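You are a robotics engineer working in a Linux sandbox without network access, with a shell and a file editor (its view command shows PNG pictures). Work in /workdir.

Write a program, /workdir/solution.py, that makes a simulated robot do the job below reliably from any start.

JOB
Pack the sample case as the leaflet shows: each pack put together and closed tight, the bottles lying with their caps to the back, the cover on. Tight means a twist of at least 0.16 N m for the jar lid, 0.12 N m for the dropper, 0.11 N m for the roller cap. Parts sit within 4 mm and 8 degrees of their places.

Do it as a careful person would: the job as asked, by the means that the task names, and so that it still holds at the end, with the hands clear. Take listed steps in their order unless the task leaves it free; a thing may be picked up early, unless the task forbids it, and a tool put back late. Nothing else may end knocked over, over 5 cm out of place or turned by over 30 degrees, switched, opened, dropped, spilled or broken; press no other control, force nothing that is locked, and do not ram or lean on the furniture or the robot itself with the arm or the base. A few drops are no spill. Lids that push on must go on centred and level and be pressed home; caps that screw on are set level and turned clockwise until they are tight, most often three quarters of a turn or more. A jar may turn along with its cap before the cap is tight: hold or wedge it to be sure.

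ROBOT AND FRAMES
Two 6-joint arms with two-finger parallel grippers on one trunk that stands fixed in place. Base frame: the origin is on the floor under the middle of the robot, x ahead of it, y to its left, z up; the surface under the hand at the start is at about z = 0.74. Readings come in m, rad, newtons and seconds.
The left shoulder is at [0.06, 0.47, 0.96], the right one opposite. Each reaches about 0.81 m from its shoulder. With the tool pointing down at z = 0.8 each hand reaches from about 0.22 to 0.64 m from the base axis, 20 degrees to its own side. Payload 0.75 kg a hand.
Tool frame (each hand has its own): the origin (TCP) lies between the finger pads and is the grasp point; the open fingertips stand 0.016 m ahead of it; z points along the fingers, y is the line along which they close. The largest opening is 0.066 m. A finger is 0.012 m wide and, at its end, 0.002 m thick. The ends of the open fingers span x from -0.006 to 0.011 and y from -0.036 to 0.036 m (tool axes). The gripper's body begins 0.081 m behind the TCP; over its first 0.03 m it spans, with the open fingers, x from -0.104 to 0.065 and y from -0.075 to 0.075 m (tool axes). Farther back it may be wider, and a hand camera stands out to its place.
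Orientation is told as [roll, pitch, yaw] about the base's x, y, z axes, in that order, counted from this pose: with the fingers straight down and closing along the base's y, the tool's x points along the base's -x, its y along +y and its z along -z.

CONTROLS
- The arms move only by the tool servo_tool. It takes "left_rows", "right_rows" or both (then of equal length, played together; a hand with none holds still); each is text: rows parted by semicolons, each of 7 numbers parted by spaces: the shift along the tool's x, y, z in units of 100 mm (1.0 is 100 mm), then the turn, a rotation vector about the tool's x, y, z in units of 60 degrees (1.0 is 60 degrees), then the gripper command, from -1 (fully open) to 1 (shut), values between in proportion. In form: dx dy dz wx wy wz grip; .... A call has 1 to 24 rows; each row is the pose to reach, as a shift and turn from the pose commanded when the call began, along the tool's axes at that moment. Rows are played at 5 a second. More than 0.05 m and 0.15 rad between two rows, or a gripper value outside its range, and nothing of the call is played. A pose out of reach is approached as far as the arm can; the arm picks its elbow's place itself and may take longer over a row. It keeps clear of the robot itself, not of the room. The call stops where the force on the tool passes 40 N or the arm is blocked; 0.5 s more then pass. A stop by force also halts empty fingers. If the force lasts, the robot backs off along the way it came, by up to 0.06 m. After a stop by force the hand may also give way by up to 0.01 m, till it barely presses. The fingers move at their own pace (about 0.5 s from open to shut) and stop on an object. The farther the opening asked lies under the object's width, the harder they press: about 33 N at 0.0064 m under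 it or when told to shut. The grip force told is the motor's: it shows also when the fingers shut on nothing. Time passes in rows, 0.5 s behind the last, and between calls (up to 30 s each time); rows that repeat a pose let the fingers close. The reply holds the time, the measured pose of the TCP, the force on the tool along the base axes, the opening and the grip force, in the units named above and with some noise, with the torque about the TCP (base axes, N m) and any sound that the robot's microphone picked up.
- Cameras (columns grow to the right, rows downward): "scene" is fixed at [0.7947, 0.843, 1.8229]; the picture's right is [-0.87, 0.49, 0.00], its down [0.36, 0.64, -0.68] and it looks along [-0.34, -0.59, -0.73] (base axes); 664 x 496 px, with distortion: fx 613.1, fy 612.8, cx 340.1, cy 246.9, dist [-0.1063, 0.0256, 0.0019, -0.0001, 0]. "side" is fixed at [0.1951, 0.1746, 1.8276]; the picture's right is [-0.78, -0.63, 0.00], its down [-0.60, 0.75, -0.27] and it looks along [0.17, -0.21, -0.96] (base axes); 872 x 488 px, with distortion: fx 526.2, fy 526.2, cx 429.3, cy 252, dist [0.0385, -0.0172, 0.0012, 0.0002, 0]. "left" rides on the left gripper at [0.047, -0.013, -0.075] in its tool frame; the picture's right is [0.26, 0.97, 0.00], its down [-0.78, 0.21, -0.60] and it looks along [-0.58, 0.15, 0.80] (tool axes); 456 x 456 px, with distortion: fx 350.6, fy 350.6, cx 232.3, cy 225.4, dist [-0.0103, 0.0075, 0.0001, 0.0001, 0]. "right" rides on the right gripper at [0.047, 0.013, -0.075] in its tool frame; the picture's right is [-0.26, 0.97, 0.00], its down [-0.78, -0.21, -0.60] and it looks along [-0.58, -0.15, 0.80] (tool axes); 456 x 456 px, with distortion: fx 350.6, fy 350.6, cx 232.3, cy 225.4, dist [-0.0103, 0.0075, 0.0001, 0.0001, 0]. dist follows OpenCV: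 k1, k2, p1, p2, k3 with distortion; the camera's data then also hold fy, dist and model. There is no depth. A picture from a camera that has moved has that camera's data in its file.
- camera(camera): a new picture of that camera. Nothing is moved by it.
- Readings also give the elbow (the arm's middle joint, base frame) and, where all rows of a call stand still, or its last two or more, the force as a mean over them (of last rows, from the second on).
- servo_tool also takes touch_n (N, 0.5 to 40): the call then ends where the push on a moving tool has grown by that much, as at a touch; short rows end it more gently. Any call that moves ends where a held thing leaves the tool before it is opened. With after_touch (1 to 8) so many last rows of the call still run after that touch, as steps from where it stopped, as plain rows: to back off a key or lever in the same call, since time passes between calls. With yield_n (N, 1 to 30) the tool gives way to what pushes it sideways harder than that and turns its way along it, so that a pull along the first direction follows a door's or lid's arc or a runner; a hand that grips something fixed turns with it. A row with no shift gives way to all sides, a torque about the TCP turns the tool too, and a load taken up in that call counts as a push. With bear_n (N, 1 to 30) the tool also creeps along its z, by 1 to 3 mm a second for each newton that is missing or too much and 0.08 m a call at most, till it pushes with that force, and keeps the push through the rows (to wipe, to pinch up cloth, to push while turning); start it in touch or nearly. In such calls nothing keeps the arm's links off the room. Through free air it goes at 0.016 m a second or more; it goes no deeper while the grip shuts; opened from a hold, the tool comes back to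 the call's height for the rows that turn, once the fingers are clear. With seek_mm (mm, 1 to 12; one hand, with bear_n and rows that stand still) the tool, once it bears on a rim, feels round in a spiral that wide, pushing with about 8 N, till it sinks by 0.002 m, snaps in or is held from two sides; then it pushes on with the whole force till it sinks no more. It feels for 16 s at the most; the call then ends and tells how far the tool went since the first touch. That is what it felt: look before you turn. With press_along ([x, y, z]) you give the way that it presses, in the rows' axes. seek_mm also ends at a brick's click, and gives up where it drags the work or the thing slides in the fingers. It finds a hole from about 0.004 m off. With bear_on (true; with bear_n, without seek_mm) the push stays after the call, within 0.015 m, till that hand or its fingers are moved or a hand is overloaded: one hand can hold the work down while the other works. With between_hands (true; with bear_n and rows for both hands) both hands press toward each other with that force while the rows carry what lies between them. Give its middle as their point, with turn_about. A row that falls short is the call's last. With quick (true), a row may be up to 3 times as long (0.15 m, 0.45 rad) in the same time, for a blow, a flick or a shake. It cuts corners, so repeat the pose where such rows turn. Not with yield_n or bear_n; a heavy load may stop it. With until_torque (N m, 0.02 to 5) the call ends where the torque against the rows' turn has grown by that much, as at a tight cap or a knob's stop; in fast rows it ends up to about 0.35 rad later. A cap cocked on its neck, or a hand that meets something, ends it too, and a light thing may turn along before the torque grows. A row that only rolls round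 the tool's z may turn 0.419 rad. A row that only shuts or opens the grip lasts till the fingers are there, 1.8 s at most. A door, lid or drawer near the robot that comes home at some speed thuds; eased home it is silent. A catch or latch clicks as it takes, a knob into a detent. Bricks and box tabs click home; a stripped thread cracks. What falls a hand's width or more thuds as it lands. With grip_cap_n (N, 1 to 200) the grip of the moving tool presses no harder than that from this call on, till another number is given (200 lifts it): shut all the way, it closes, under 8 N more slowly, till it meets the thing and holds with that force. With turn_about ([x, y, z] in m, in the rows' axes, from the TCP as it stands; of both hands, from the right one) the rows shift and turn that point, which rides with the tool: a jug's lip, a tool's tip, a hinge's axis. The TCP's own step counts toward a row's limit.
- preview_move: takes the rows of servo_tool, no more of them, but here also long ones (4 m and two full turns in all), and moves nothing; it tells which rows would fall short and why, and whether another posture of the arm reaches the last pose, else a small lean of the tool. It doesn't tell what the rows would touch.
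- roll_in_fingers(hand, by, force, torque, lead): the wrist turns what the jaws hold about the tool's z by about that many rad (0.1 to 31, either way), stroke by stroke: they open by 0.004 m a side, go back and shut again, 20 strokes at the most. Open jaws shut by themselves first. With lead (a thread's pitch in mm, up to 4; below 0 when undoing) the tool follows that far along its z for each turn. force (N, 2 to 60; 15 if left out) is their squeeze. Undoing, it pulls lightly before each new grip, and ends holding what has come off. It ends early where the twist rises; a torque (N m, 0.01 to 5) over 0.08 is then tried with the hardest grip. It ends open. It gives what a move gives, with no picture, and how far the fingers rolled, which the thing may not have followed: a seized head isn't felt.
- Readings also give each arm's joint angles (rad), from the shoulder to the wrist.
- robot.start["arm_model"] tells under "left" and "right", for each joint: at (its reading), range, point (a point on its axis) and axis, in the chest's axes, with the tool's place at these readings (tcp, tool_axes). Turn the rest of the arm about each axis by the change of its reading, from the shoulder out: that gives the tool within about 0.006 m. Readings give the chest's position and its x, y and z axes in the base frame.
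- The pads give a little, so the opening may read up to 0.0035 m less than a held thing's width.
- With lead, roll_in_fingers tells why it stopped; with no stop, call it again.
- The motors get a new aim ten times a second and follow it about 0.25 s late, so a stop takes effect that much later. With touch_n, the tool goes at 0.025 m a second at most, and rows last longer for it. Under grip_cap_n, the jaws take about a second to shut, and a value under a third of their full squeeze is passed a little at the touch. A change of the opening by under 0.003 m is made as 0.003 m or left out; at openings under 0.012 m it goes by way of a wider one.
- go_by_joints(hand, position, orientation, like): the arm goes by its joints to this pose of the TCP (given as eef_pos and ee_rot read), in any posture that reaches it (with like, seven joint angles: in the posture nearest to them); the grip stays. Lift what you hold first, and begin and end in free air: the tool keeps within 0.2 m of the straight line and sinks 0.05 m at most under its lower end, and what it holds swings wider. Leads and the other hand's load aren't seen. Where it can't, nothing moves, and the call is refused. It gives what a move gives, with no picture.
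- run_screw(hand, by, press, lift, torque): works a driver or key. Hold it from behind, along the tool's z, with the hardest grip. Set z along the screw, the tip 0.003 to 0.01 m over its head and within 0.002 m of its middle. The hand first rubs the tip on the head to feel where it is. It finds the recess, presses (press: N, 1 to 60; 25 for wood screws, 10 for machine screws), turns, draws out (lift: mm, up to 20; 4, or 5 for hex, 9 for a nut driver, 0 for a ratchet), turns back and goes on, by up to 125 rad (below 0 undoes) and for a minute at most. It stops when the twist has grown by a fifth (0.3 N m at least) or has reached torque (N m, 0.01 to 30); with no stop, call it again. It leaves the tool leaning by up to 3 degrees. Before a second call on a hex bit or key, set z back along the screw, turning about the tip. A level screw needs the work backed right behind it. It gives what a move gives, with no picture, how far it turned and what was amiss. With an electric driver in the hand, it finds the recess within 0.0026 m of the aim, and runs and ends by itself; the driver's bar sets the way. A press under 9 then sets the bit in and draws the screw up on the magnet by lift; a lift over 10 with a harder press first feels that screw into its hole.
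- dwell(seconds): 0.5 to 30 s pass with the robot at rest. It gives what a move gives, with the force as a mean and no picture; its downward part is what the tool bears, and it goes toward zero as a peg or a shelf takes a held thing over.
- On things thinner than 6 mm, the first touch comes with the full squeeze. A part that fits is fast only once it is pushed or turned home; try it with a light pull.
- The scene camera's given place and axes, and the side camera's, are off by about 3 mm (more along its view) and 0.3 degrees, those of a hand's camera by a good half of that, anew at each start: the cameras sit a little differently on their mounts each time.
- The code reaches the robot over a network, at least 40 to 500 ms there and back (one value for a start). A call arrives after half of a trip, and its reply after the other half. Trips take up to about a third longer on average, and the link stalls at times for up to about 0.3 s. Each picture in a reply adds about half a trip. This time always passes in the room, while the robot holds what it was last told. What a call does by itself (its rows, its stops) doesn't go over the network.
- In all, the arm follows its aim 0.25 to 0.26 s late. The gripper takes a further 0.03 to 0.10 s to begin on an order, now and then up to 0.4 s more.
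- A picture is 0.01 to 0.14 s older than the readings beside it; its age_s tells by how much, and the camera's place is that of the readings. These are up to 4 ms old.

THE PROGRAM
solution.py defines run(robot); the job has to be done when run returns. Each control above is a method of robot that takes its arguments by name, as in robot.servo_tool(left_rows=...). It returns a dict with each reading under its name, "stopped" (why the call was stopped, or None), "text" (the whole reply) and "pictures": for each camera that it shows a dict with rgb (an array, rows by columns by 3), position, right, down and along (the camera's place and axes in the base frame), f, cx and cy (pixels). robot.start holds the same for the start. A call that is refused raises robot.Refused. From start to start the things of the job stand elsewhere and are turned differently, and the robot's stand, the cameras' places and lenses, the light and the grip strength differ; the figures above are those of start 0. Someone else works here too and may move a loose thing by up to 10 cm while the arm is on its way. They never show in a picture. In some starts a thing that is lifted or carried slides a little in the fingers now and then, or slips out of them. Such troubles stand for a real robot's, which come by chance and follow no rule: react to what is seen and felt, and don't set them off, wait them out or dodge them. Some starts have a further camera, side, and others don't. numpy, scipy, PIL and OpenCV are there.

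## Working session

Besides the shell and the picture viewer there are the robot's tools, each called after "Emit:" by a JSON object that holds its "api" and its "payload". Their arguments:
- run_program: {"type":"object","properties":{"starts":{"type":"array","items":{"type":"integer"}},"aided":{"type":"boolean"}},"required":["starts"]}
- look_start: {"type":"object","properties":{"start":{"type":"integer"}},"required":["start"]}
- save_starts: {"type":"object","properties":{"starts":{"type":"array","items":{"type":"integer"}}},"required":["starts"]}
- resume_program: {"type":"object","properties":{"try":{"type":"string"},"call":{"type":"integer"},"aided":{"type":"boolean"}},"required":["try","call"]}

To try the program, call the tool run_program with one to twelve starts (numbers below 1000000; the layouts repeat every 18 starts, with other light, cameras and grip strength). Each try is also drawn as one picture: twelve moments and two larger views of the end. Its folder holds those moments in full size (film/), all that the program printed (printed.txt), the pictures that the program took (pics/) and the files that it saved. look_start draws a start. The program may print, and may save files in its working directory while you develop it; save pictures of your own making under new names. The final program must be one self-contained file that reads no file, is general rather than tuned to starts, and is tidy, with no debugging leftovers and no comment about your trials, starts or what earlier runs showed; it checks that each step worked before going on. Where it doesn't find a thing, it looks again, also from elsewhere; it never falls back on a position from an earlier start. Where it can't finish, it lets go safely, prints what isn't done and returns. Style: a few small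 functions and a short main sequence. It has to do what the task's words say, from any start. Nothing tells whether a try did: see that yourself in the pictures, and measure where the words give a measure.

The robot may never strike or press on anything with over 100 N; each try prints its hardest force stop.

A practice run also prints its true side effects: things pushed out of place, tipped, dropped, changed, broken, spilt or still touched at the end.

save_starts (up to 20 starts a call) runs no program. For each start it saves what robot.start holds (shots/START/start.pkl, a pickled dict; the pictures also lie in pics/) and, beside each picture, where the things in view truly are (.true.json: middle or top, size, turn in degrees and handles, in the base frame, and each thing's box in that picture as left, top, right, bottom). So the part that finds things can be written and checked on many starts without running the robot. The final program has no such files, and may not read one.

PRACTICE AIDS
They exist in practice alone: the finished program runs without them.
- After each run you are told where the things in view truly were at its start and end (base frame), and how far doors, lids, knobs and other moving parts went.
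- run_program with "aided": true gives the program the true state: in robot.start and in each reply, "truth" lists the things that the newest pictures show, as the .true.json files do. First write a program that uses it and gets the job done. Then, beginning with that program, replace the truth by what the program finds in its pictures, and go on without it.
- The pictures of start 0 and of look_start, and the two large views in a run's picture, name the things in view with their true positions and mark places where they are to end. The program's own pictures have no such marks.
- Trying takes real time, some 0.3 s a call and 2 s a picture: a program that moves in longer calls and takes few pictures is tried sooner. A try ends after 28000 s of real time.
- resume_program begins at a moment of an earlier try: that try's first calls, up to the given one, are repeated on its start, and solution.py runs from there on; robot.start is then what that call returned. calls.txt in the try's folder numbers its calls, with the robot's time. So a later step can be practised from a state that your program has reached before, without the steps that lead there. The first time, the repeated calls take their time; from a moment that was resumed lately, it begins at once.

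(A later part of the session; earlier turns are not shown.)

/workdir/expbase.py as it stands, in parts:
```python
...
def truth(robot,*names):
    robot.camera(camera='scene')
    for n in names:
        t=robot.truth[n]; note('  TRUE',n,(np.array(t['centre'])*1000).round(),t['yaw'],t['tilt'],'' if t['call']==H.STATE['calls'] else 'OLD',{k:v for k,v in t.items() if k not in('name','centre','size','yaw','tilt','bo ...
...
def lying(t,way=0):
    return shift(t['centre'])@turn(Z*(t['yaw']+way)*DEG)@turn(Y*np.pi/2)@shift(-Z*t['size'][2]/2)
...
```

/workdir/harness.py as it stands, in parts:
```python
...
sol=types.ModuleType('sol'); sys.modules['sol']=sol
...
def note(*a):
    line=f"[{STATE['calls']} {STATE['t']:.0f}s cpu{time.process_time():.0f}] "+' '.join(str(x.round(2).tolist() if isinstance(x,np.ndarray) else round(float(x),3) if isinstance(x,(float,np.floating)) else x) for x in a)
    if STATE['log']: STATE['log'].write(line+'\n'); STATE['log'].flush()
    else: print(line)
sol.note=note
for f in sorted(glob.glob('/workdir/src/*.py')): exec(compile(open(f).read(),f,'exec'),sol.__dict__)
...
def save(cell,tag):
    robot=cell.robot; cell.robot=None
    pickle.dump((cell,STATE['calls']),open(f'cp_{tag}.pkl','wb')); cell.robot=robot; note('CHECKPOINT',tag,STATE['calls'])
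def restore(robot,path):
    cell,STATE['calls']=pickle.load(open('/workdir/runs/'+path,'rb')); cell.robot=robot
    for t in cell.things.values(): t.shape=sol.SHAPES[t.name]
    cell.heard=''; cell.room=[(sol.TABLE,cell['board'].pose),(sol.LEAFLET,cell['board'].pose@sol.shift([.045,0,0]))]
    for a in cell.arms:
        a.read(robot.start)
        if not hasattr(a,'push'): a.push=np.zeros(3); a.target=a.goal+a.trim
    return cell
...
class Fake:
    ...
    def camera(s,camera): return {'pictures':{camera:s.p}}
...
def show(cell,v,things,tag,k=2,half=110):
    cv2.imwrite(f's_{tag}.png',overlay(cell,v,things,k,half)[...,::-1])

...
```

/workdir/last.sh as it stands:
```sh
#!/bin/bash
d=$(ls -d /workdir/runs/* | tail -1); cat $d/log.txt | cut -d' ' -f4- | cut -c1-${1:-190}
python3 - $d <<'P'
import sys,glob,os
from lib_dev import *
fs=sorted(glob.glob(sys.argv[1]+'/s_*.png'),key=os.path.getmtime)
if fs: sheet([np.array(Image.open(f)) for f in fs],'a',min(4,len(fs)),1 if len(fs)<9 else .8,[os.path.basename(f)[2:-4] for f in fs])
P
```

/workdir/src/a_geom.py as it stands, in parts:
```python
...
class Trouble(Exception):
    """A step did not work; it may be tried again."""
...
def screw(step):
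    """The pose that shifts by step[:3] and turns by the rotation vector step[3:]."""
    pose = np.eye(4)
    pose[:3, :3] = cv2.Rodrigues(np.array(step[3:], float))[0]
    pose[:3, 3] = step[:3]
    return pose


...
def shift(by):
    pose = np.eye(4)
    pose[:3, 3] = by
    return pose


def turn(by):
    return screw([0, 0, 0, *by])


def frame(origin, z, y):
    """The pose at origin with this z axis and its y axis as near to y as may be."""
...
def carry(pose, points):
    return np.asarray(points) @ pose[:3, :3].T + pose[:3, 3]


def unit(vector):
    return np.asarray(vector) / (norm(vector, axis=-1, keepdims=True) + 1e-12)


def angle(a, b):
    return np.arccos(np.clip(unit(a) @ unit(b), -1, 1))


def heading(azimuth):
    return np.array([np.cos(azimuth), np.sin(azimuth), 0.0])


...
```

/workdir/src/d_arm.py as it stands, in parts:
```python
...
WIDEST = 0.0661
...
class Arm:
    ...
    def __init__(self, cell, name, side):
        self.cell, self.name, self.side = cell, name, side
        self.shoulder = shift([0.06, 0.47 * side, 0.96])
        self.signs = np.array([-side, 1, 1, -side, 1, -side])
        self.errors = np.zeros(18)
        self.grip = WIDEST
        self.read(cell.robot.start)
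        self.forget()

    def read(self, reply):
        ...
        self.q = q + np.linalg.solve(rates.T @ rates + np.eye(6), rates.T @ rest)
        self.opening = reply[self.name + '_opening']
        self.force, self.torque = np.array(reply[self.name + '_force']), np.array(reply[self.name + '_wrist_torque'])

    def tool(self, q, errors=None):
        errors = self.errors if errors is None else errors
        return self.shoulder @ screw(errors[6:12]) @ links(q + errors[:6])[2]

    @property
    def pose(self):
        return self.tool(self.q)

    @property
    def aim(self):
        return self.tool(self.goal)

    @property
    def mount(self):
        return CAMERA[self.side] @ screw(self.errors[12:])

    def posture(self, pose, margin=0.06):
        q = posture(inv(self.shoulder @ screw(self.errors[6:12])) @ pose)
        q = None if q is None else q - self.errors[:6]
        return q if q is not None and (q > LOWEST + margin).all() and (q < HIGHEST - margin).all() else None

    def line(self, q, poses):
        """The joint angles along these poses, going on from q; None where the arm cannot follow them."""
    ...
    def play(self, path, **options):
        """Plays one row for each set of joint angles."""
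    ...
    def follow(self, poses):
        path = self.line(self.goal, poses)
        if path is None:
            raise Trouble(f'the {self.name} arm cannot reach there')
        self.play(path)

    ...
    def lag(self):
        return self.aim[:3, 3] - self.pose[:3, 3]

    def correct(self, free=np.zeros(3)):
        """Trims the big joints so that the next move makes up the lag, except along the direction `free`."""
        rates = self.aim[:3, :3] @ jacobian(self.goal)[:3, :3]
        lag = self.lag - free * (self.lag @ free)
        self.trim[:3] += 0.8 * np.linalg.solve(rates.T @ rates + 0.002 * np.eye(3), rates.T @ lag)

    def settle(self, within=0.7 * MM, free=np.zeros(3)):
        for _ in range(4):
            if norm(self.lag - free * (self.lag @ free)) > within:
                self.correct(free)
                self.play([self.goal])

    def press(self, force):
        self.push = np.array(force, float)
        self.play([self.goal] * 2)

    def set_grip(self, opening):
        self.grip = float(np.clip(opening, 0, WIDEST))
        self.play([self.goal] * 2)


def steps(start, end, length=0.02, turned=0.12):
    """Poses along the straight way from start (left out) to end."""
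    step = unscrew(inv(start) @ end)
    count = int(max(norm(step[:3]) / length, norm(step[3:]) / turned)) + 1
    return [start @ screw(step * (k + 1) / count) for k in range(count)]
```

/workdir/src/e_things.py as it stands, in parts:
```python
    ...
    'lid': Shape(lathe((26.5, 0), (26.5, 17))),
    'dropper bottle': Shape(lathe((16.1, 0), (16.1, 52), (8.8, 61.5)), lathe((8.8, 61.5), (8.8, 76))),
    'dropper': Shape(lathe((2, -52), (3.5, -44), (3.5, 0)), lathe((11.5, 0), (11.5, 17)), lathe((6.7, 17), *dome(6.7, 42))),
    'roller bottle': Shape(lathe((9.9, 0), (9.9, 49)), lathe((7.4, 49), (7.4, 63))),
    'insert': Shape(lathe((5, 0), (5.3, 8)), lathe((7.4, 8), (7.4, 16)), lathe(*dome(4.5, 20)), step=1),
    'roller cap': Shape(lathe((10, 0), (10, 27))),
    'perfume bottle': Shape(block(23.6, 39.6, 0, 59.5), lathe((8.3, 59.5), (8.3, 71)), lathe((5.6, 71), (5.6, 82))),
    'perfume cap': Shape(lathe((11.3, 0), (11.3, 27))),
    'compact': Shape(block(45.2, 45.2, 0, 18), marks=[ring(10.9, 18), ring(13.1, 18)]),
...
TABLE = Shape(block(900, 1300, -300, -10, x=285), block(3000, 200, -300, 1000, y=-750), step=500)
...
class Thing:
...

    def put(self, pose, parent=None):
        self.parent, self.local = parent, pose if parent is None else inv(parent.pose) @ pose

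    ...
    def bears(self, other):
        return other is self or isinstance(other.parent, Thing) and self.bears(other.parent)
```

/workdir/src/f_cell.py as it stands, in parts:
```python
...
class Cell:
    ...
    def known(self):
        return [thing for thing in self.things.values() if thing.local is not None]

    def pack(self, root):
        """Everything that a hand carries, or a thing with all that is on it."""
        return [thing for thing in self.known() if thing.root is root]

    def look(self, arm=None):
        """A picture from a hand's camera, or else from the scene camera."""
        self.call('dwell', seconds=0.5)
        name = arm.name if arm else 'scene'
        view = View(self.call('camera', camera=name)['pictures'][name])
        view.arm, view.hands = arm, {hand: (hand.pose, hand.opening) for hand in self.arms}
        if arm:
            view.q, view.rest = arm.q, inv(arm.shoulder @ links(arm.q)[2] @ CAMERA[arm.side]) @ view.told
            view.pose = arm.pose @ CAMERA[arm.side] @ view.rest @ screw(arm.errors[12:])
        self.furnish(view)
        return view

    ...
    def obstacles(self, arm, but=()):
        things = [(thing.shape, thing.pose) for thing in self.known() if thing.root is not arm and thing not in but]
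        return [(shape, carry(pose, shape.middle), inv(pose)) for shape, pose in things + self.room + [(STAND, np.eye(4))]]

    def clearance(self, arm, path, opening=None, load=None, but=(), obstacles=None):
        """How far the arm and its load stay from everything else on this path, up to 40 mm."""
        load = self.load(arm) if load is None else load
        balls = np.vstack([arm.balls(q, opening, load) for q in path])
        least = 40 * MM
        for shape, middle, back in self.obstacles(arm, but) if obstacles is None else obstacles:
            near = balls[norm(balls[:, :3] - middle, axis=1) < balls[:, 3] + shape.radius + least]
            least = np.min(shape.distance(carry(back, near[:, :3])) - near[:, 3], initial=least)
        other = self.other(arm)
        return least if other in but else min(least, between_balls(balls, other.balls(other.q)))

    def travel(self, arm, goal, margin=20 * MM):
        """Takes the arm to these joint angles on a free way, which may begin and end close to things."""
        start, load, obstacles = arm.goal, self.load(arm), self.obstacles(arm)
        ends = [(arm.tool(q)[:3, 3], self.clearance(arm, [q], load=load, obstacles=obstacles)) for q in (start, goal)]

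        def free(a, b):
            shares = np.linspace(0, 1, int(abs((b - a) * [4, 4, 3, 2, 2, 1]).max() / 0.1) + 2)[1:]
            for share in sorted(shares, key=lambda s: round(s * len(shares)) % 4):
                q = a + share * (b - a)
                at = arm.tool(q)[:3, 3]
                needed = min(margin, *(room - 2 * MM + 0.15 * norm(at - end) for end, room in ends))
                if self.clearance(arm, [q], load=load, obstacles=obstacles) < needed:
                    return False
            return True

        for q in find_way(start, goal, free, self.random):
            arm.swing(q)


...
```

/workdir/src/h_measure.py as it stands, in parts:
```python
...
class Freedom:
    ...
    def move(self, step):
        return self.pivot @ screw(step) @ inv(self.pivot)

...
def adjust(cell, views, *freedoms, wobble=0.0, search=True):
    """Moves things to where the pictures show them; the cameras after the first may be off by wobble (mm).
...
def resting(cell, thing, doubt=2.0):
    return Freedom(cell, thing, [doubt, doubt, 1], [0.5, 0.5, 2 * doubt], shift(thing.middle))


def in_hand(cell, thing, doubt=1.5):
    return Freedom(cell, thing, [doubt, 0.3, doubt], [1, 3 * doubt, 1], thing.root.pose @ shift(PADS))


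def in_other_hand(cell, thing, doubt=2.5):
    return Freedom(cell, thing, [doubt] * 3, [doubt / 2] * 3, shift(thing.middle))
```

```bash
cd /workdir
python3 - <<'E'
p='src/f_cell.py'; s=open(p).read()
s=s.replace('''        """Takes the arm to these joint angles on a free way, which may begin and end close to things."""
''','''        """Takes the arm to these joint angles on a free way, which may begin and end close to things."""
        if goal is not arm.home:
            self.park(self.other(arm))
''')
s=s.replace('''    def travel(self, arm, goal''','''    def park(self, arm):
        if not self.pack(arm) and arm.goal is not arm.home:
            self.travel(arm, arm.home)
            arm.goal = arm.home

    def travel(self, arm, goal''')
open(p,'w').write(s)
p='src/d_arm.py'; s=open(p).read()
s=s.replace('''        self.grip = WIDEST
''','''        self.grip = WIDEST
        self.home = self.posture(shift([0.28, 0.42 * side, 1.05]) @ DOWN)
''')
open(p,'w').write(s)
p='src/h_measure.py'; s=open(p).read()
s=s.replace("[doubt, doubt, 1], [0.5, 0.5, 2 * doubt]","[doubt, doubt, 0.1], [0.05, 0.05, min(2 * doubt, 0.05 * doubt / thing.shape.radius)]")
open(p,'w').write(s)
E
cat > src/i_skills.py <<'E'


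# ---------------------------------------------------------------- planning grasps

ROUND, SQUARE, FLAT = np.arange(0, 360, 15), np.arange(0, 360, 90), np.array([0, 180])
TOP, SIDE, BOTTOM = (0, 10, 20, 30), (90, 75, 105, 60, 120, 50, 130), (180, 170, 160, 150)
Grip = namedtuple('Grip', 'pose width bonus')
Way = namedtuple('Way', 'score pose start')
Plan = namedtuple('Plan', 'score arm grip way')


def grips(width, station, leans, back, azimuths=ROUND):
    """Tool poses in a thing's frame, the first lean preferred. Lean is 0 from its top, 90 from its side (degrees);
    the fingertips reach `back` past its axis at the height `station` (mm)."""
    return [Grip(frame(Z * station * MM, heading(azimuth) * np.sin(lean * DEG) - Z * np.cos(lean * DEG),
                       heading(azimuth + side * np.pi / 2)) @ shift(np.array([-3, 0, back - 16.4]) * MM), width * MM, -0.05 * rank)
            for rank, lean in enumerate(leans) for azimuth in azimuths * DEG for side in ((1, -1) if lean % 180 else (1,))]


FITTING = {
    'jar': grips(51.2, 26, TOP, 8),
    'cup': grips(46.8, 27, TOP, 4),
    'liner': grips(46.6, 7, TOP, 4),
    'lid': grips(53.4, 12, TOP, 8),
    'dropper': grips(23, 11, TOP + (45, 60), 6),
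    'insert': grips(14.8, 13.5, (60, 70, 50) + TOP, 4),
    'roller cap': grips(20, 17, (60, 70, 50), 6) + grips(20, 17, TOP, 8),
    'perfume cap': grips(22.6, 17, TOP, 8) + grips(22.6, 17, (60, 70, 50), 6),
    'dropper bottle': grips(32.2, 38, (120, 110, 100, 130), 4),
    'roller bottle': grips(19.8, 38, (120, 110, 100, 130), 4),
    'perfume bottle': grips(39.6, 40, (120, 110, 100, 130), 2, FLAT),
    'compact': grips(45.2, 14, TOP, 3, SQUARE),
    'cover': grips(23, 66, TOP, 7),
}
FOOT = {
    'jar': grips(51.2, 8, [180], 6),
    'dropper bottle': grips(32.2, 8, [180], 6),
    'roller bottle': grips(19.8, 8, [180], 6),
}
CARRYING = {
    **FITTING,
    'insert': grips(14.8, 12, SIDE, 4) + grips(14.8, 13, TOP, 4),
    'roller cap': grips(20, 13.5, SIDE, 6) + grips(20, 17, TOP, 8),
    'perfume cap': grips(22.6, 13.5, SIDE, 6) + grips(22.6, 17, TOP, 8),
    'dropper bottle': grips(32.2, 38, SIDE, 6),
    'roller bottle': grips(19.8, 38, SIDE, 6),
    'perfume bottle': grips(39.6, 42, SIDE, 5, FLAT),
}
SQUEEZE = {'cup': 3 * MM, 'liner': 3 * MM}
LIFTS = {'dropper': 80 * MM, 'cover': 65 * MM}


def spun(pose, azimuths=ROUND):
    return [pose @ turn(Z * azimuth * DEG) for azimuth in azimuths]


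def backed(pose, by=45 * MM):
    return pose @ shift(-Z * by)


def raised(pose, by):
    return shift(Z * by) @ pose


def lift(thing):
    return LIFTS.get(thing.name, 40 * MM)


def wide(grip, spare=24 * MM):
    return min(grip.width + spare, WIDEST)


def ease(q):
    """From 1 for a posture far from all limits down to 0."""
    return min(1, *((q - LOWEST) / 0.4), *((HIGHEST - q) / 0.4)) - 0.05 * abs(q[3])


def best_way(cell, arm, poses, exits, opening, but=(), floor=-np.inf):
    """The best way to one of these tool poses, if any scores above floor; 2 is the most, for an easy posture with
    room round it. A straight move must be free to each of exits(pose), and the way starts at the first of them."""
    found = [(ease(q) - 0.3 * (1 + (pose @ arm.mount)[2, 2]), index, q)
             for index, pose in enumerate(poses) if (q := arm.posture(pose)) is not None]
    best, other, nothing = None, cell.other(arm), np.zeros((0, 3))
    for score, index, q in sorted(found, reverse=True):
        if score + 1 <= floor:
            break
        lines = [arm.line(q, steps(poses[index], end)) for end in exits(poses[index])]
        if None in lines:
            continue
        room = cell.clearance(arm, [q] + sum(lines, []), opening, nothing, [cell['board'], *but] + [other] * (not cell.pack(other)))
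        score = min(score, *(ease(line[-1]) + 0.2 for line in lines)) + min(room / (12 * MM), 1)
        balls = arm.balls(q, opening)
        if room > 1.5 * MM and score > floor and (cell['board'].distance(balls[:, :3]) - balls[:, 3]).min() > 0.3 * MM:
            floor, best = score, Way(score, poses[index], lines[0][-1])
    return best


def way_down(cell, arm, thing, grip, goals, but=(), floor=-np.inf):
    """The best way to set a thing, held by this grip, at one of the goals."""
    return best_way(cell, arm, [goal @ grip.pose for goal in goals], lambda at: [raised(at, lift(thing)), backed(at, 30 * MM)],
                    wide(grip, 8 * MM), [*cell.on(thing), *but], floor)


def holds(cell, arms, thing, options, pose):
    """The plans to take a thing that rests at pose, the best first."""
    upright = [grip for grip in options if abs(pose[2, :3] @ grip.pose[:3, 1]) < 0.2 and pose[2, :3] @ grip.pose[:3, 2] < -0.3]
    found = [(arm, grip, best_way(cell, arm, [pose @ grip.pose], lambda at: [backed(at), raised(at, lift(thing))], wide(grip),
                                  cell.on(thing.base))) for arm in arms for grip in upright]
    return sorted((Plan(way.score + grip.bonus, arm, grip, way) for arm, grip, way in found if way), key=lambda plan: -plan.score)


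def plan_move(cell, thing, plans, goals, but=(), floor=0.0):
    """The best of these holds for setting the thing at one of the goals, if it scores above floor."""
    best, tried = None, {}
    for plan in plans:
        down = plan.score > floor and way_down(cell, plan.arm, thing, plan.grip, goals, but, floor - plan.grip.bonus)
        if down:
            floor = min(plan.score, down.score + plan.grip.bonus)
            best = plan._replace(score=floor)
    return best


def stance(thing, tipped):
    """The pose of a thing that rests at the origin, tipped by 0 (standing), 90 (lying) or 180 degrees."""
    corners = carry(turn(Y * tipped * DEG), thing.shape.corners)
    return shift(-(corners.min(0) + corners.max(0) * [1, 1, 0]) / [2, 2, 1]) @ turn(Y * tipped * DEG)


def tipping(thing):
    return 90 * round(angle(thing.pose[:3, 2], Z) / (90 * DEG))


def free_places(cell, thing, tipped, count=400):
    """Random poses on the board that leave room round the thing."""
    others = [row for row in cell.obstacles(None, [cell['board'], *cell.on(thing)]) if row[0] is not TABLE]
    skin = np.vstack([carry(inv(thing.pose) @ part.pose, part.shape.skin) for part in cell.on(thing)])
    for _ in range(count):
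        x, y, yaw = cell.random.uniform(-1, 1, 3) * [0.14, 0.42, np.pi]
        place = screw([x, y, 0, 0, 0, yaw]) @ stance(thing, tipped)
        points = carry(cell['board'].pose @ place, skin)
        if ((abs(carry(place, skin)[:, :2]) < [0.148, 0.42]).all()
                and all(shape.distance(carry(back, points)).min() > 18 * MM for shape, _, back in others)):
            yield cell['board'].pose @ place


# ---------------------------------------------------------------- taking and setting down

def creep_to(arm, pose, along):
    """Goes the last stretch to pose, making up the lag on the way."""
    arm.move(shift(-along * 8 * MM) @ pose)
    arm.correct()
    arm.move(shift(-along * 3 * MM) @ pose, 0.03)
    arm.correct()
    arm.move(pose, 0.03)


def close_on(arm, thing, grip):
    """Goes in from the side of the grip, shuts the fingers and checks that the thing is between them."""
    creep_to(arm, thing.pose @ grip.pose, arm.aim[:3, 2])
    arm.grip = grip.width - SQUEEZE.get(thing.name, grip.width)
    arm.play([arm.goal] * 5)
    note('  closed on', thing.name, arm.opening * 1000, arm.lag * 1000)
    if not -2.6 * MM < arm.opening - grip.width < 2 * MM:
        raise Trouble(f'missed the {thing.name}')


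def take_over(arm, thing):
    """Notes that the thing is now in the hand, drawn to the middle between the fingers."""
    local = inv(arm.pose) @ thing.pose
    thing.put(arm.pose @ shift(-Y * carry(local, thing.shape.middle)[1]) @ local, arm)


def approach(cell, arm, way, opening):
    """Goes to the start of a way and takes a picture from there."""
    cell.park(cell.other(arm))
    arm.grip = opening
    cell.travel(arm, way.start)
    return cell.look(arm)


def grasp(cell, thing, plan):
    note('grasp', thing.name, plan.arm.name, plan.score, plan.way.start)
    adjust(cell, [approach(cell, plan.arm, plan.way, wide(plan.grip))], resting(cell, thing.base))
    close_on(plan.arm, thing, plan.grip)


def lift_off(cell, arm, thing):
    take_over(arm, thing)
    arm.move(raised(arm.aim, lift(thing)))
    adjust(cell, [cell.look(arm)], in_hand(cell, thing))


def lower(arm, pose):
    """Goes down to pose in short steps, or till something holds the hand up; gives how far above pose it is."""
    for step in steps(arm.aim, pose, 3.5 * MM):
        arm.follow([step])
        if arm.lag[2] < -2.5 * MM:
            break
    note('    lowered', arm.lag * 1000, (arm.pose[2, 3] - pose[2, 3]) * 1000)
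    return arm.pose[2, 3] - pose[2, 3]


def carry_over(cell, thing, goals, but=()):
    """Brings a held thing above the goal that suits the arm best; gives that goal."""
    arm = thing.root
    way = way_down(cell, arm, thing, Grip(inv(thing.local), arm.opening, 0), goals, but)
    if not way:
        raise Trouble(f'found no way to set the {thing.name} down')
    cell.travel(arm, way.start)
    return way.pose @ thing.local


def set_down(cell, thing, goals):
    arm, goal = thing.root, carry_over(cell, thing, goals)
    adjust(cell, [cell.look(arm)], in_hand(cell, thing))
    arm.move(raised(goal @ inv(thing.local), 6 * MM))
    arm.settle(MM)
    lower(arm, raised(goal @ inv(thing.local), -1.5 * MM))
    let_go(arm, thing, goal)


def let_go(arm, thing, pose, parent=None):
    arm.push = np.zeros(3)
    arm.move(shift(-arm.lag * Z) @ arm.aim)
    thing.put(pose, parent)
    arm.set_grip(arm.opening + 8 * MM)
    arm.move(backed(arm.aim, 30 * MM))


def relocate(cell, thing, tipped, rate, floor):
    """Sets a thing down at a free place, if one rates above floor and an arm can take it there."""
    plans, best = holds(cell, cell.arms, thing, CARRYING[thing.name], thing.pose), None
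    for pose in free_places(cell, thing, tipped):
        plan = plan_move(cell, thing, plans, [pose], floor=floor)
        score = plan and min(plan.score, rate(pose))
        if plan and score > floor:
            best, floor = (plan, pose), score + 0.05
        if floor > min(1.6, plans[0].score - 0.1 if plans else 0):
            break
    note('relocate', thing.name, floor, best and best[1][:3, 3])
    if best:
        grasp(cell, thing, best[0])
        lift_off(cell, best[0].arm, thing)
        set_down(cell, thing, [best[1]])
    return bool(best)


def fetch(cell, arms, thing, goals, but=()):
    """Takes a thing so that it can be set at one of the goals; first shifts it to a better place if need be."""
    def plan_from(pose):
        return plan_move(cell, thing, holds(cell, arms, thing, FITTING[thing.name], pose), goals, but)

    plan = plan_from(thing.pose)
    if not plan or plan.score < 0.7:
        if relocate(cell, thing, tipping(thing) or 90 * ('bottle' in thing.name),
                    lambda pose: getattr(plan_from(pose), 'score', 0), plan.score + 0.4 if plan else 0):
            plan = plan_from(thing.pose)
    if not plan:
        raise Trouble(f'found no way to take the {thing.name}')
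    grasp(cell, thing, plan)
    lift_off(cell, plan.arm, thing)
E
cat > src/j_joints.py <<'E'


# ---------------------------------------------------------------- putting things together

Seat = namedtuple('Seat', 'base poses entry play')


def on_axis(base, foot, entry, play):
    return Seat(base, spun(shift(Z * foot * MM)), entry * MM, play * MM)


def laid(y, foot, axis, turns, entry, play):
    return Seat('case', spun(shift(np.array([foot, y, axis]) * MM) @ turn(Y * np.pi / 2), turns), entry * MM, play * MM)


SEATS = {
    'jar': Seat('case', spun(shift(np.array([34, 84, 12]) * MM)), 14 * MM, 5 * MM),
    'cup': on_axis('jar', 5, 27, 8),
    'liner': on_axis('jar', 27, 6, 4),
    'lid': on_axis('jar', 27.5, 8, 3),
    'dropper': on_axis('dropper bottle', 65, 63, 4),
    'insert': on_axis('roller bottle', 56, 7, 4),
    'roller cap': on_axis('roller bottle', 56.5, 19, 4),
    'perfume cap': on_axis('perfume bottle', 62, 20, 5),
    'dropper bottle': laid(18, -51.5, 24, ROUND, 18, 12),
    'roller bottle': laid(-29, -39, 24, ROUND, 12, 8),
    'perfume bottle': laid(-83, -43.7, 24, FLAT, 14, 8),
    'compact': Seat('case', spun(shift(np.array([-38, 84, 16]) * MM), SQUARE), 10 * MM, 5 * MM),
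    'cover': Seat('case', spun(shift(Z * 6 * MM) @ turn(Z * np.pi / 2), FLAT), 48 * MM, 5 * MM),
}


def seats(cell, name):
    return [cell[SEATS[name].base].pose @ pose for pose in SEATS[name].poses]


def mate(cell, thing):
    """Lowers a held thing into its seat and lets go. Where it lands on the rim, it tries a little to the side."""
    arm, seat = thing.root, SEATS[thing.name]
    base = cell[seat.base]
    local = inv(base.pose) @ carry_over(cell, thing, seats(cell, thing.name), cell.on(base.root))
    adjust(cell, [cell.look(arm)], in_hand(cell, thing), resting(cell, base.root))
    arm.move(raised(base.pose @ local @ inv(thing.local), seat.entry + 5 * MM))
    arm.settle()
    v = cell.look(arm)
    adjust(cell, [v], in_hand(cell, thing, 0.7), resting(cell, base.root, 1))
    H.show(cell, v, [thing, base], 'mate_' + thing.name, 1, 228)
    goal = base.pose @ local @ inv(thing.local)
    ahead = unit((goal @ arm.mount)[:3, 2] * [1, 1, 0])
    for along, across in ((0, 0), (1, 0), (-1, 0), (0, 1), (0, -1), (2, 0), (-2, 0), (1, 1), (-1, -1), (1, -1), (-1, 1)):
        aside = shift((along * ahead + across * np.cross(Z, ahead)) * 1.5 * MM) @ goal
        arm.move(raised(aside, min(seat.entry + 3 * MM, arm.pose[2, 3] - goal[2, 3] + 3 * MM)), 0.03)
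        arm.settle(free=Z)
        if lower(arm, aside) < seat.play:
            return let_go(arm, thing, base.pose @ local, base)
    raise Trouble(f'the {thing.name} did not go into its seat')


def fit_on(cell, arms, name):
    fetch(cell, arms, cell[name], seats(cell, name), cell.on(cell[SEATS[name].base].root))
    mate(cell, cell[name])


def way_on_top(cell, arm, thing, pose, height, opening):
    """The best way to bring the fingertips, straight down, to this height (mm) over a thing standing at pose."""
    return best_way(cell, arm, [pose @ grip.pose for grip in grips(0, height, [0], 0)], lambda at: [backed(at)], opening,
                    cell.on(thing.base))


def press_home(cell, arm, thing, height, opening, home):
    """Presses a push fit with the fingertips, harder and harder till it snaps in; home is its foot's height then."""
    base = thing.parent
    way = way_on_top(cell, arm, thing, thing.pose, height, opening)
    if not way:
        raise Trouble(f'found no way to press on the {thing.name}')
    local = inv(thing.pose) @ way.pose
    adjust(cell, [approach(cell, arm, way, 30 * MM)], resting(cell, base))
    arm.set_grip(opening)
    creep_to(arm, raised(thing.pose @ local, 3 * MM), -Z)
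    cell.heard = ''
    lower(arm, raised(thing.pose @ local, -4 * MM))
    for force in range(4, 44, 3):
        if 'snap' in cell.heard or arm.force[2] > 33:
            break
        arm.press(-Z * force)
        note('    press', force, arm.force, (inv(base.pose) @ arm.pose)[:3, 3] * 1000, cell.heard)
    arm.press(np.zeros(3))
    arm.move(backed(arm.aim))
    if 'snap' not in cell.heard:
        raise Trouble(f'the {thing.name} did not snap in')
    thing.local = shift(Z * home * MM)


def turning(pose, axis, by):
    """Tool poses that turn clockwise, as the tool sees it, about the z of the pose `axis`."""
    way = np.sign(pose[:3, 2] @ axis[:3, 2])
    return [axis @ turn(Z * way * share) @ inv(axis) @ pose for share in np.arange(0.14, by, 0.14)]


def stroke(cell, arm, pose, cap):
    """As much of a turn of the cap as the arm can make from this pose."""
    poses, q = turning(pose, cap.pose, 5.8), arm.posture(pose)
    for count, step in enumerate(poses):
        path = arm.line(q, [step])
        if not path or ease(path[0]) < 0.1 or count % 3 == 0 and cell.clearance(arm, path, but=cell.on(cap.root)) < 5 * MM:
            return poses[:count]
        q = path[0]
    return poses


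def run_down(cell, arm, cap):
    """Starts a cap on its thread, as far as one stroke goes, and lifts the pack by it."""
    plans = holds(cell, [arm], cap, [grip for grip in FITTING[cap.name] if grip.pose[2, 2] < -0.8], cap.pose)
    if not plans:
        raise Trouble(f'found no way to turn the {cap.name}')
    plan = max(plans, key=lambda plan: len(stroke(cell, arm, plan.way.pose, cap)) / 10 + plan.score)
    grasp(cell, cap, plan)
    poses = stroke(cell, arm, arm.aim, cap)
    note('  stroke', len(poses) * 8)
    arm.press(-Z * 7)
    arm.follow(poses)
    arm.press(np.zeros(3))
    lift_off(cell, arm, cap.parent)


# ---------------------------------------------------------------- work with both hands

@contextmanager
def imagined(arm, q):
    real, arm.q = arm.q, q
    try:
        yield
    finally:
        arm.q = real


def meeting(cell, thing, options, rolling):
    """A posture for the hand that carries a thing, and a plan for the other hand to take hold of it in the air."""
    giver = thing.root
    taker, best, floor = cell.other(giver), None, 0.0
    for count in range(8000):
        middle = cell['board'].pose[:3, 3] + cell.random.uniform([-0.13, -0.1, 0.14], [0, 0.1, 0.3])
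        pose = shift(middle) @ turn(Rotation.random(rng=cell.random).as_rotvec()) @ shift(-thing.shape.middle)
        q = giver.posture(pose @ inv(thing.local), 0.3)
        if floor > 1.7 - count / 5000:
            break
        if q is None or pose[2, 2] < 0.1 or giver.line(q, steps(giver.tool(q), backed(giver.tool(q)))) is None:
            continue
        with imagined(giver, q):
            for grip in options:
                if plan := plan_hold(cell, thing, grip, rolling, floor):
                    best, floor = (q, plan), plan.score
    note('meeting', count, floor, best and best[0], best and best[1].way.start)
    if not best:
        raise Trouble(f'found no way to pass the {thing.name} on')
    return best


def plan_hold(cell, thing, grip, rolling, floor):
    """A plan for the free hand to take this grip on a carried thing, with room for a whole stroke if it is to roll."""
    giver, pose, nothing = thing.root, thing.pose @ grip.pose, np.zeros((0, 3))
    taker = cell.other(giver)
    q = taker.posture(pose)
    if q is None or rolling and not -2.9 < q[5] < -2.6:
        return None
    way = best_way(cell, taker, [pose], lambda at: [backed(at)], wide(grip), cell.on(thing), floor - grip.bonus - 0.5 * rolling)
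    sweep = way and taker.line(q, turning(pose, thing.pose, 5.6) if rolling else [pose])
    if not sweep or cell.clearance(taker, sweep[::3], wide(grip), nothing, cell.on(thing)) < 4 * MM:
        return None
    with imagined(taker, q):
        leaving = giver.line(giver.q, steps(giver.pose, backed(giver.pose)))
        if cell.clearance(giver, [giver.q] + leaving, giver.opening + 8 * MM, nothing) > 2 * MM:
            return Plan(way.score + grip.bonus + 0.5 * rolling, taker, grip, way)


def hold_too(cell, thing, plan):
    """The free hand takes hold of what the other one carries."""
    v = approach(cell, plan.arm, plan.way, wide(plan.grip))
    local = thing.local
    adjust(cell, [v], in_other_hand(cell, thing))
    H.show(cell, v, cell.on(thing), 'hold_' + thing.name, 1, 228)
    close_on(plan.arm, thing, plan.grip)
    seen, thing.local = thing.pose, local
    return seen


def release(arm):
    arm.set_grip(arm.opening + 8 * MM)
    arm.move(backed(arm.aim))


def hand_over(cell, thing, options):
    giver = thing.root
    q, plan = meeting(cell, thing, options, False)
    cell.travel(giver, q)
    thing.put(hold_too(cell, thing, plan))
    take_over(plan.arm, thing)
    release(giver)
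    adjust(cell, [cell.look(plan.arm)], in_hand(cell, thing))


def tighten(cell, thing, twist):
    """One hand holds the cap while the other turns the foot of the pack, till the wrists feel the twist (N m) asked for."""
    giver = thing.root
    q, plan = meeting(cell, thing, FOOT[thing.name], True)
    taker = plan.arm
    cell.travel(giver, q)
    for _ in range(4):
        seen, felt = hold_too(cell, thing, plan), []
        axis = taker.aim @ shift(-Y * carry(inv(taker.pose) @ seen, thing.shape.middle)[1]) @ inv(taker.pose) @ seen
        for pose in turning(taker.aim, axis, 5.6):
            taker.follow([pose])
            felt.append((giver.torque - taker.torque) @ taker.pose[:3, 2] / 2)
            if np.mean(felt[-2:]) > 2 * twist or len(felt) >= 6 and np.mean(felt[-6:]) > 1.1 * twist and min(felt[-6:]) > 0.6 * twist:
                note('  felt', np.array(felt), giver.opening * 1000, taker.opening * 1000)
                return taker, seen
        note('  felt', np.array(felt), giver.opening * 1000, taker.opening * 1000)
        release(taker)
    raise Trouble(f'the {thing.name} did not get tight')
E
python3 - <<'E'
p='src/e_things.py'; s=open(p).read()
s=s.replace('''    def put(self, pose''','''    @property
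    def base(self):
        """The lowest thing of its pack, the case left out."""
        return self.parent.base if isinstance(self.parent, Thing) and self.parent.name != 'case' else self

    def distance(self, points):
        return self.shape.distance(carry(inv(self.pose), points))

    def put(self, pose''')
open(p,'w').write(s)
p='src/f_cell.py'; s=open(p).read()
s=s.replace('''    def look(self''','''    def on(self, thing):
        """A thing with all that is on it."""
        return [part for part in self.known() if thing.bears(part)]

    def look(self''')
s=s.replace('''but=(), obstacles=None):
        """How far''','''but=(), obstacles=None):
        """How far''')
open(p,'w').write(s)
p='harness.py'; s=open(p).read()
s=s.replace("sol.note=note","sol.note=note; sol.H=sys.modules[__name__]")
open(p,'w').write(s)
E
cat > exp.py <<'E'
def go(robot):
    cell=H.restore(robot,'007_start9/cp_cal.pkl'); L,R=cell.left,cell.right
    for a in cell.arms: a.home=a.goal
    T=robot.truth; robot.camera(camera='scene')
    cell['perfume bottle'].put(cell['perfume bottle'].pose@turn(Z*np.pi/2))
    cell['insert'].put(lying(dict(centre=[.516,-.368,.7575],yaw=38,size=[0,0,.02]),180)); cell['roller cap'].put(lying(dict(centre=[.344,-.417,.76],yaw=4,size=[0,0,.027]),180))
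    cell['case'].put(shift(cell['case'].pose[:3,3]))
    for n in('jar','cup','liner','lid'):
        fit_on(cell,[L],n); truth(robot,n); note(cell[n].middle*1000)
    H.save(cell,'lidon')
    run_down(cell,L,cell['lid']); truth(robot,'jar','lid')
    H.save(cell,'lifted')
    taker,seen=tighten(cell,cell['jar'],.16); truth(robot,'jar','lid')
    release(taker); cell['lid'].local=shift(Z*.0225); H.save(cell,'tight')
E
```

```text
(no output)
```

Emit:
{"api": "resume_program", "payload": {"try": "007_start9", "call": 67, "aided": true}}

```text
start 9: the program ran to its end; ended at 298 s after 214 calls; force stops 0; side effects: case cup is still touched; case liner is still touched; picture: runs/027_start9/film.png
truly, at the start (base frame, m): cream jar middle [0.297, 0.413, 0.766], turned -32.0 degrees; inner cup middle [0.513, 0.192, 0.764], turned 48.0 degrees; jar liner middle [0.289, 0.138, 0.754], turned -60.0 degrees; dropper bottle middle [0.392, -0.149, 0.788], turned 37.0 degrees; roller bottle middle [0.264, -0.253, 0.781], turned 116.0 degrees; perfume bottle middle [0.311, -0.074, 0.791], turned 41.0 degrees; powder compact middle [0.287, -0.409, 0.759], turned -12.0 degrees; case cover middle [0.455, 0.382, 0.787], turned 88.0 degrees; jar lid middle [0.297, 0.037, 0.758], turned 128.0 degrees; dropper middle [0.487, -0.18, 0.809], turned -90.0 degrees; roller insert middle [0.516, -0.368, 0.757], turned 38.0 degrees; roller cap middle [0.344, -0.417, 0.76], turned 4.0 degrees; perfume cap middle [0.453, -0.401, 0.763], turned 29.0 degrees; dropper hanger middle [0.487, -0.18, 0.782], turned -90.0 degrees; kitting board middle [0.402, 0.02, 0.745], turned -90.0 degrees; sample case middle [0.447, 0.02, 0.763], turned -90.0 degrees
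truly, at the end (base frame, m): cream jar middle [0.483, 0.103, 0.778], turned 124.0 degrees; inner cup middle [0.483, 0.103, 0.781], turned 0.0 degrees; jar liner middle [0.486, 0.102, 0.799], turned 165.0 degrees; dropper bottle middle [0.392, -0.149, 0.788], turned 37.0 degrees; roller bottle middle [0.264, -0.253, 0.781], turned 116.0 degrees; perfume bottle middle [0.311, -0.074, 0.791], turned 41.0 degrees; powder compact middle [0.287, -0.409, 0.759], turned -12.0 degrees; case cover middle [0.455, 0.382, 0.787], turned 88.0 degrees; jar lid middle [0.297, 0.037, 0.758], turned 128.0 degrees; dropper middle [0.487, -0.18, 0.809], turned -90.0 degrees; roller insert middle [0.516, -0.368, 0.757], turned 38.0 degrees; roller cap middle [0.344, -0.417, 0.76], turned 4.0 degrees; perfume cap middle [0.453, -0.401, 0.763], turned 29.0 degrees; sample case middle [0.448, 0.02, 0.763], turned -90.0 degrees; kitting board middle [0.402, 0.02, 0.745], turned -90.0 degrees; sample case leaflet middle [0.724, 0.029, 0.873], turned -82.0 degrees
```

```bash
cd /workdir && ./last.sh 300
```

```text
grasp jar left 1.913 [-0.23, 0.12, 0.74, -0.02, 0.9, 0.02]
  adjust ('jar', [1.7, 0.7, -0.0, 0.0, -0.0, 0.1], 0.17) [396]
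  closed on jar 51.0 [-0.04, 0.29, 1.09]
  adjust ('jar', [2.5, -0.1, -2.7, -0.3, -0.2, -0.1], 0.26) [412]
  adjust ('jar', [-1.0, -0.1, -0.3, -0.2, -0.4, -0.0], 0.41) ('case', [-0.1, -0.2, -0.0, -0.0, -0.0, -0.0], 0.52) [411, 244]
  adjust ('jar', [0.1, -0.1, -0.1, -0.1, 0.1, -0.0], 0.42) ('case', [0.1, 0.0, -0.0, 0.0, -0.0, -0.0], 0.53) [411, 216]
    lowered [0.24, -0.01, -3.17] 3.169
  TRUE jar [480.0, 104.0, 778.0] 150.0 0  
[480.95, 103.86, 777.99]
grasp cup left 1.909 [-0.61, 0.66, -0.22, 0.14, 1.03, 2.1]
  adjust ('cup', [-0.0, 0.2, 0.0, -0.0, 0.0, -0.0], 0.39) [144]
  closed on cup 45.3 [0.72, -1.17, 0.88]
  adjust ('cup', [1.0, -0.1, -2.4, -0.1, -1.7, -0.0], 0.62) [146]
  adjust ('cup', [-0.0, -0.1, -0.3, 0.1, 0.2, -0.0], 0.64) ('case', [0.3, -0.0, -0.0, -0.0, -0.0, 0.2], 0.63) [143, 239, 25]
  adjust ('cup', [-0.1, 0.2, -0.2, -0.1, -0.1, 0.0], 0.63) ('case', [-0.3, -0.1, -0.0, -0.0, -0.0, -0.0], 0.67) [146, 206, 24]
    lowered [-0.25, -0.03, -2.53] 15.86
    lowered [-1.38, 0.9, -2.96] 9.251
    lowered [-0.4, 0.87, -3.17] 9.296
    lowered [0.08, 0.21, -3.28] 9.427
    lowered [-1.11, 0.94, -3.31] 9.524
    lowered [-1.16, 0.48, -3.08] 9.343
    lowered [-0.07, 0.86, -2.75] 8.922
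    lowered [-1.08, 0.95, -3.4] 9.359
    lowered [-0.08, 1.06, -2.9] 9.084
    lowered [-1.36, 1.23, -3.11] 9.157
    lowered [-1.11, -0.33, -4.8] 7.837
  TRUE cup [482.0, 104.0, 781.0] 14.0 0  
[480.76, 103.85, 780.98]
grasp liner left 1.913 [-0.96, 0.55, 0.08, -0.01, 1.13, 0.04]
  adjust ('liner', [-0.1, 0.1, 0.0, -0.0, -0.0, 0.0], 0.66) [96]
  closed on liner 45.4 [-0.44, -1.21, 1.39]
  adjust ('liner', [0.6, -0.2, -0.9, -0.0, -2.0, 0.0], 0.83) [101]
  adjust ('liner', [-0.4, 0.2, -0.5, -0.2, 1.2, -0.0], 0.8) ('case', [2.0, 0.2, 0.0, 0.0, 0.0, -0.3], 0.59) [107, 241, 81, 25]
  adjust ('liner', [-0.1, 0.0, 0.0, -0.1, 0.1, -0.0], 0.86) ('case', [0.4, 0.0, 0.0, 0.0, 0.0, 0.2], 0.44) [106, 190, 36, 28]
    lowered [0.29, 0.88, -4.54] 7.54
    lowered [0.29, 0.9, -4.86] 7.861
    lowered [-2.47, 1.72, -5.03] 8.026
    lowered [-1.68, -0.54, -4.08] 7.08
    lowered [0.04, 0.41, -4.69] 7.692
    lowered [-1.57, 0.03, -4.63] 7.633
    lowered [-1.57, 0.64, -3.27] 9.274
    lowered [-2.47, -0.69, -4.98] 7.979
    lowered [-0.72, 1.85, -5.04] 8.039
    lowered [-1.93, 1.18, -4.95] 7.946
    lowered [-1.49, 0.48, -4.52] 7.516
CRASH Trouble the liner did not go into its seat | mate:56 < fit_on:61 < go:9 < run:5
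```

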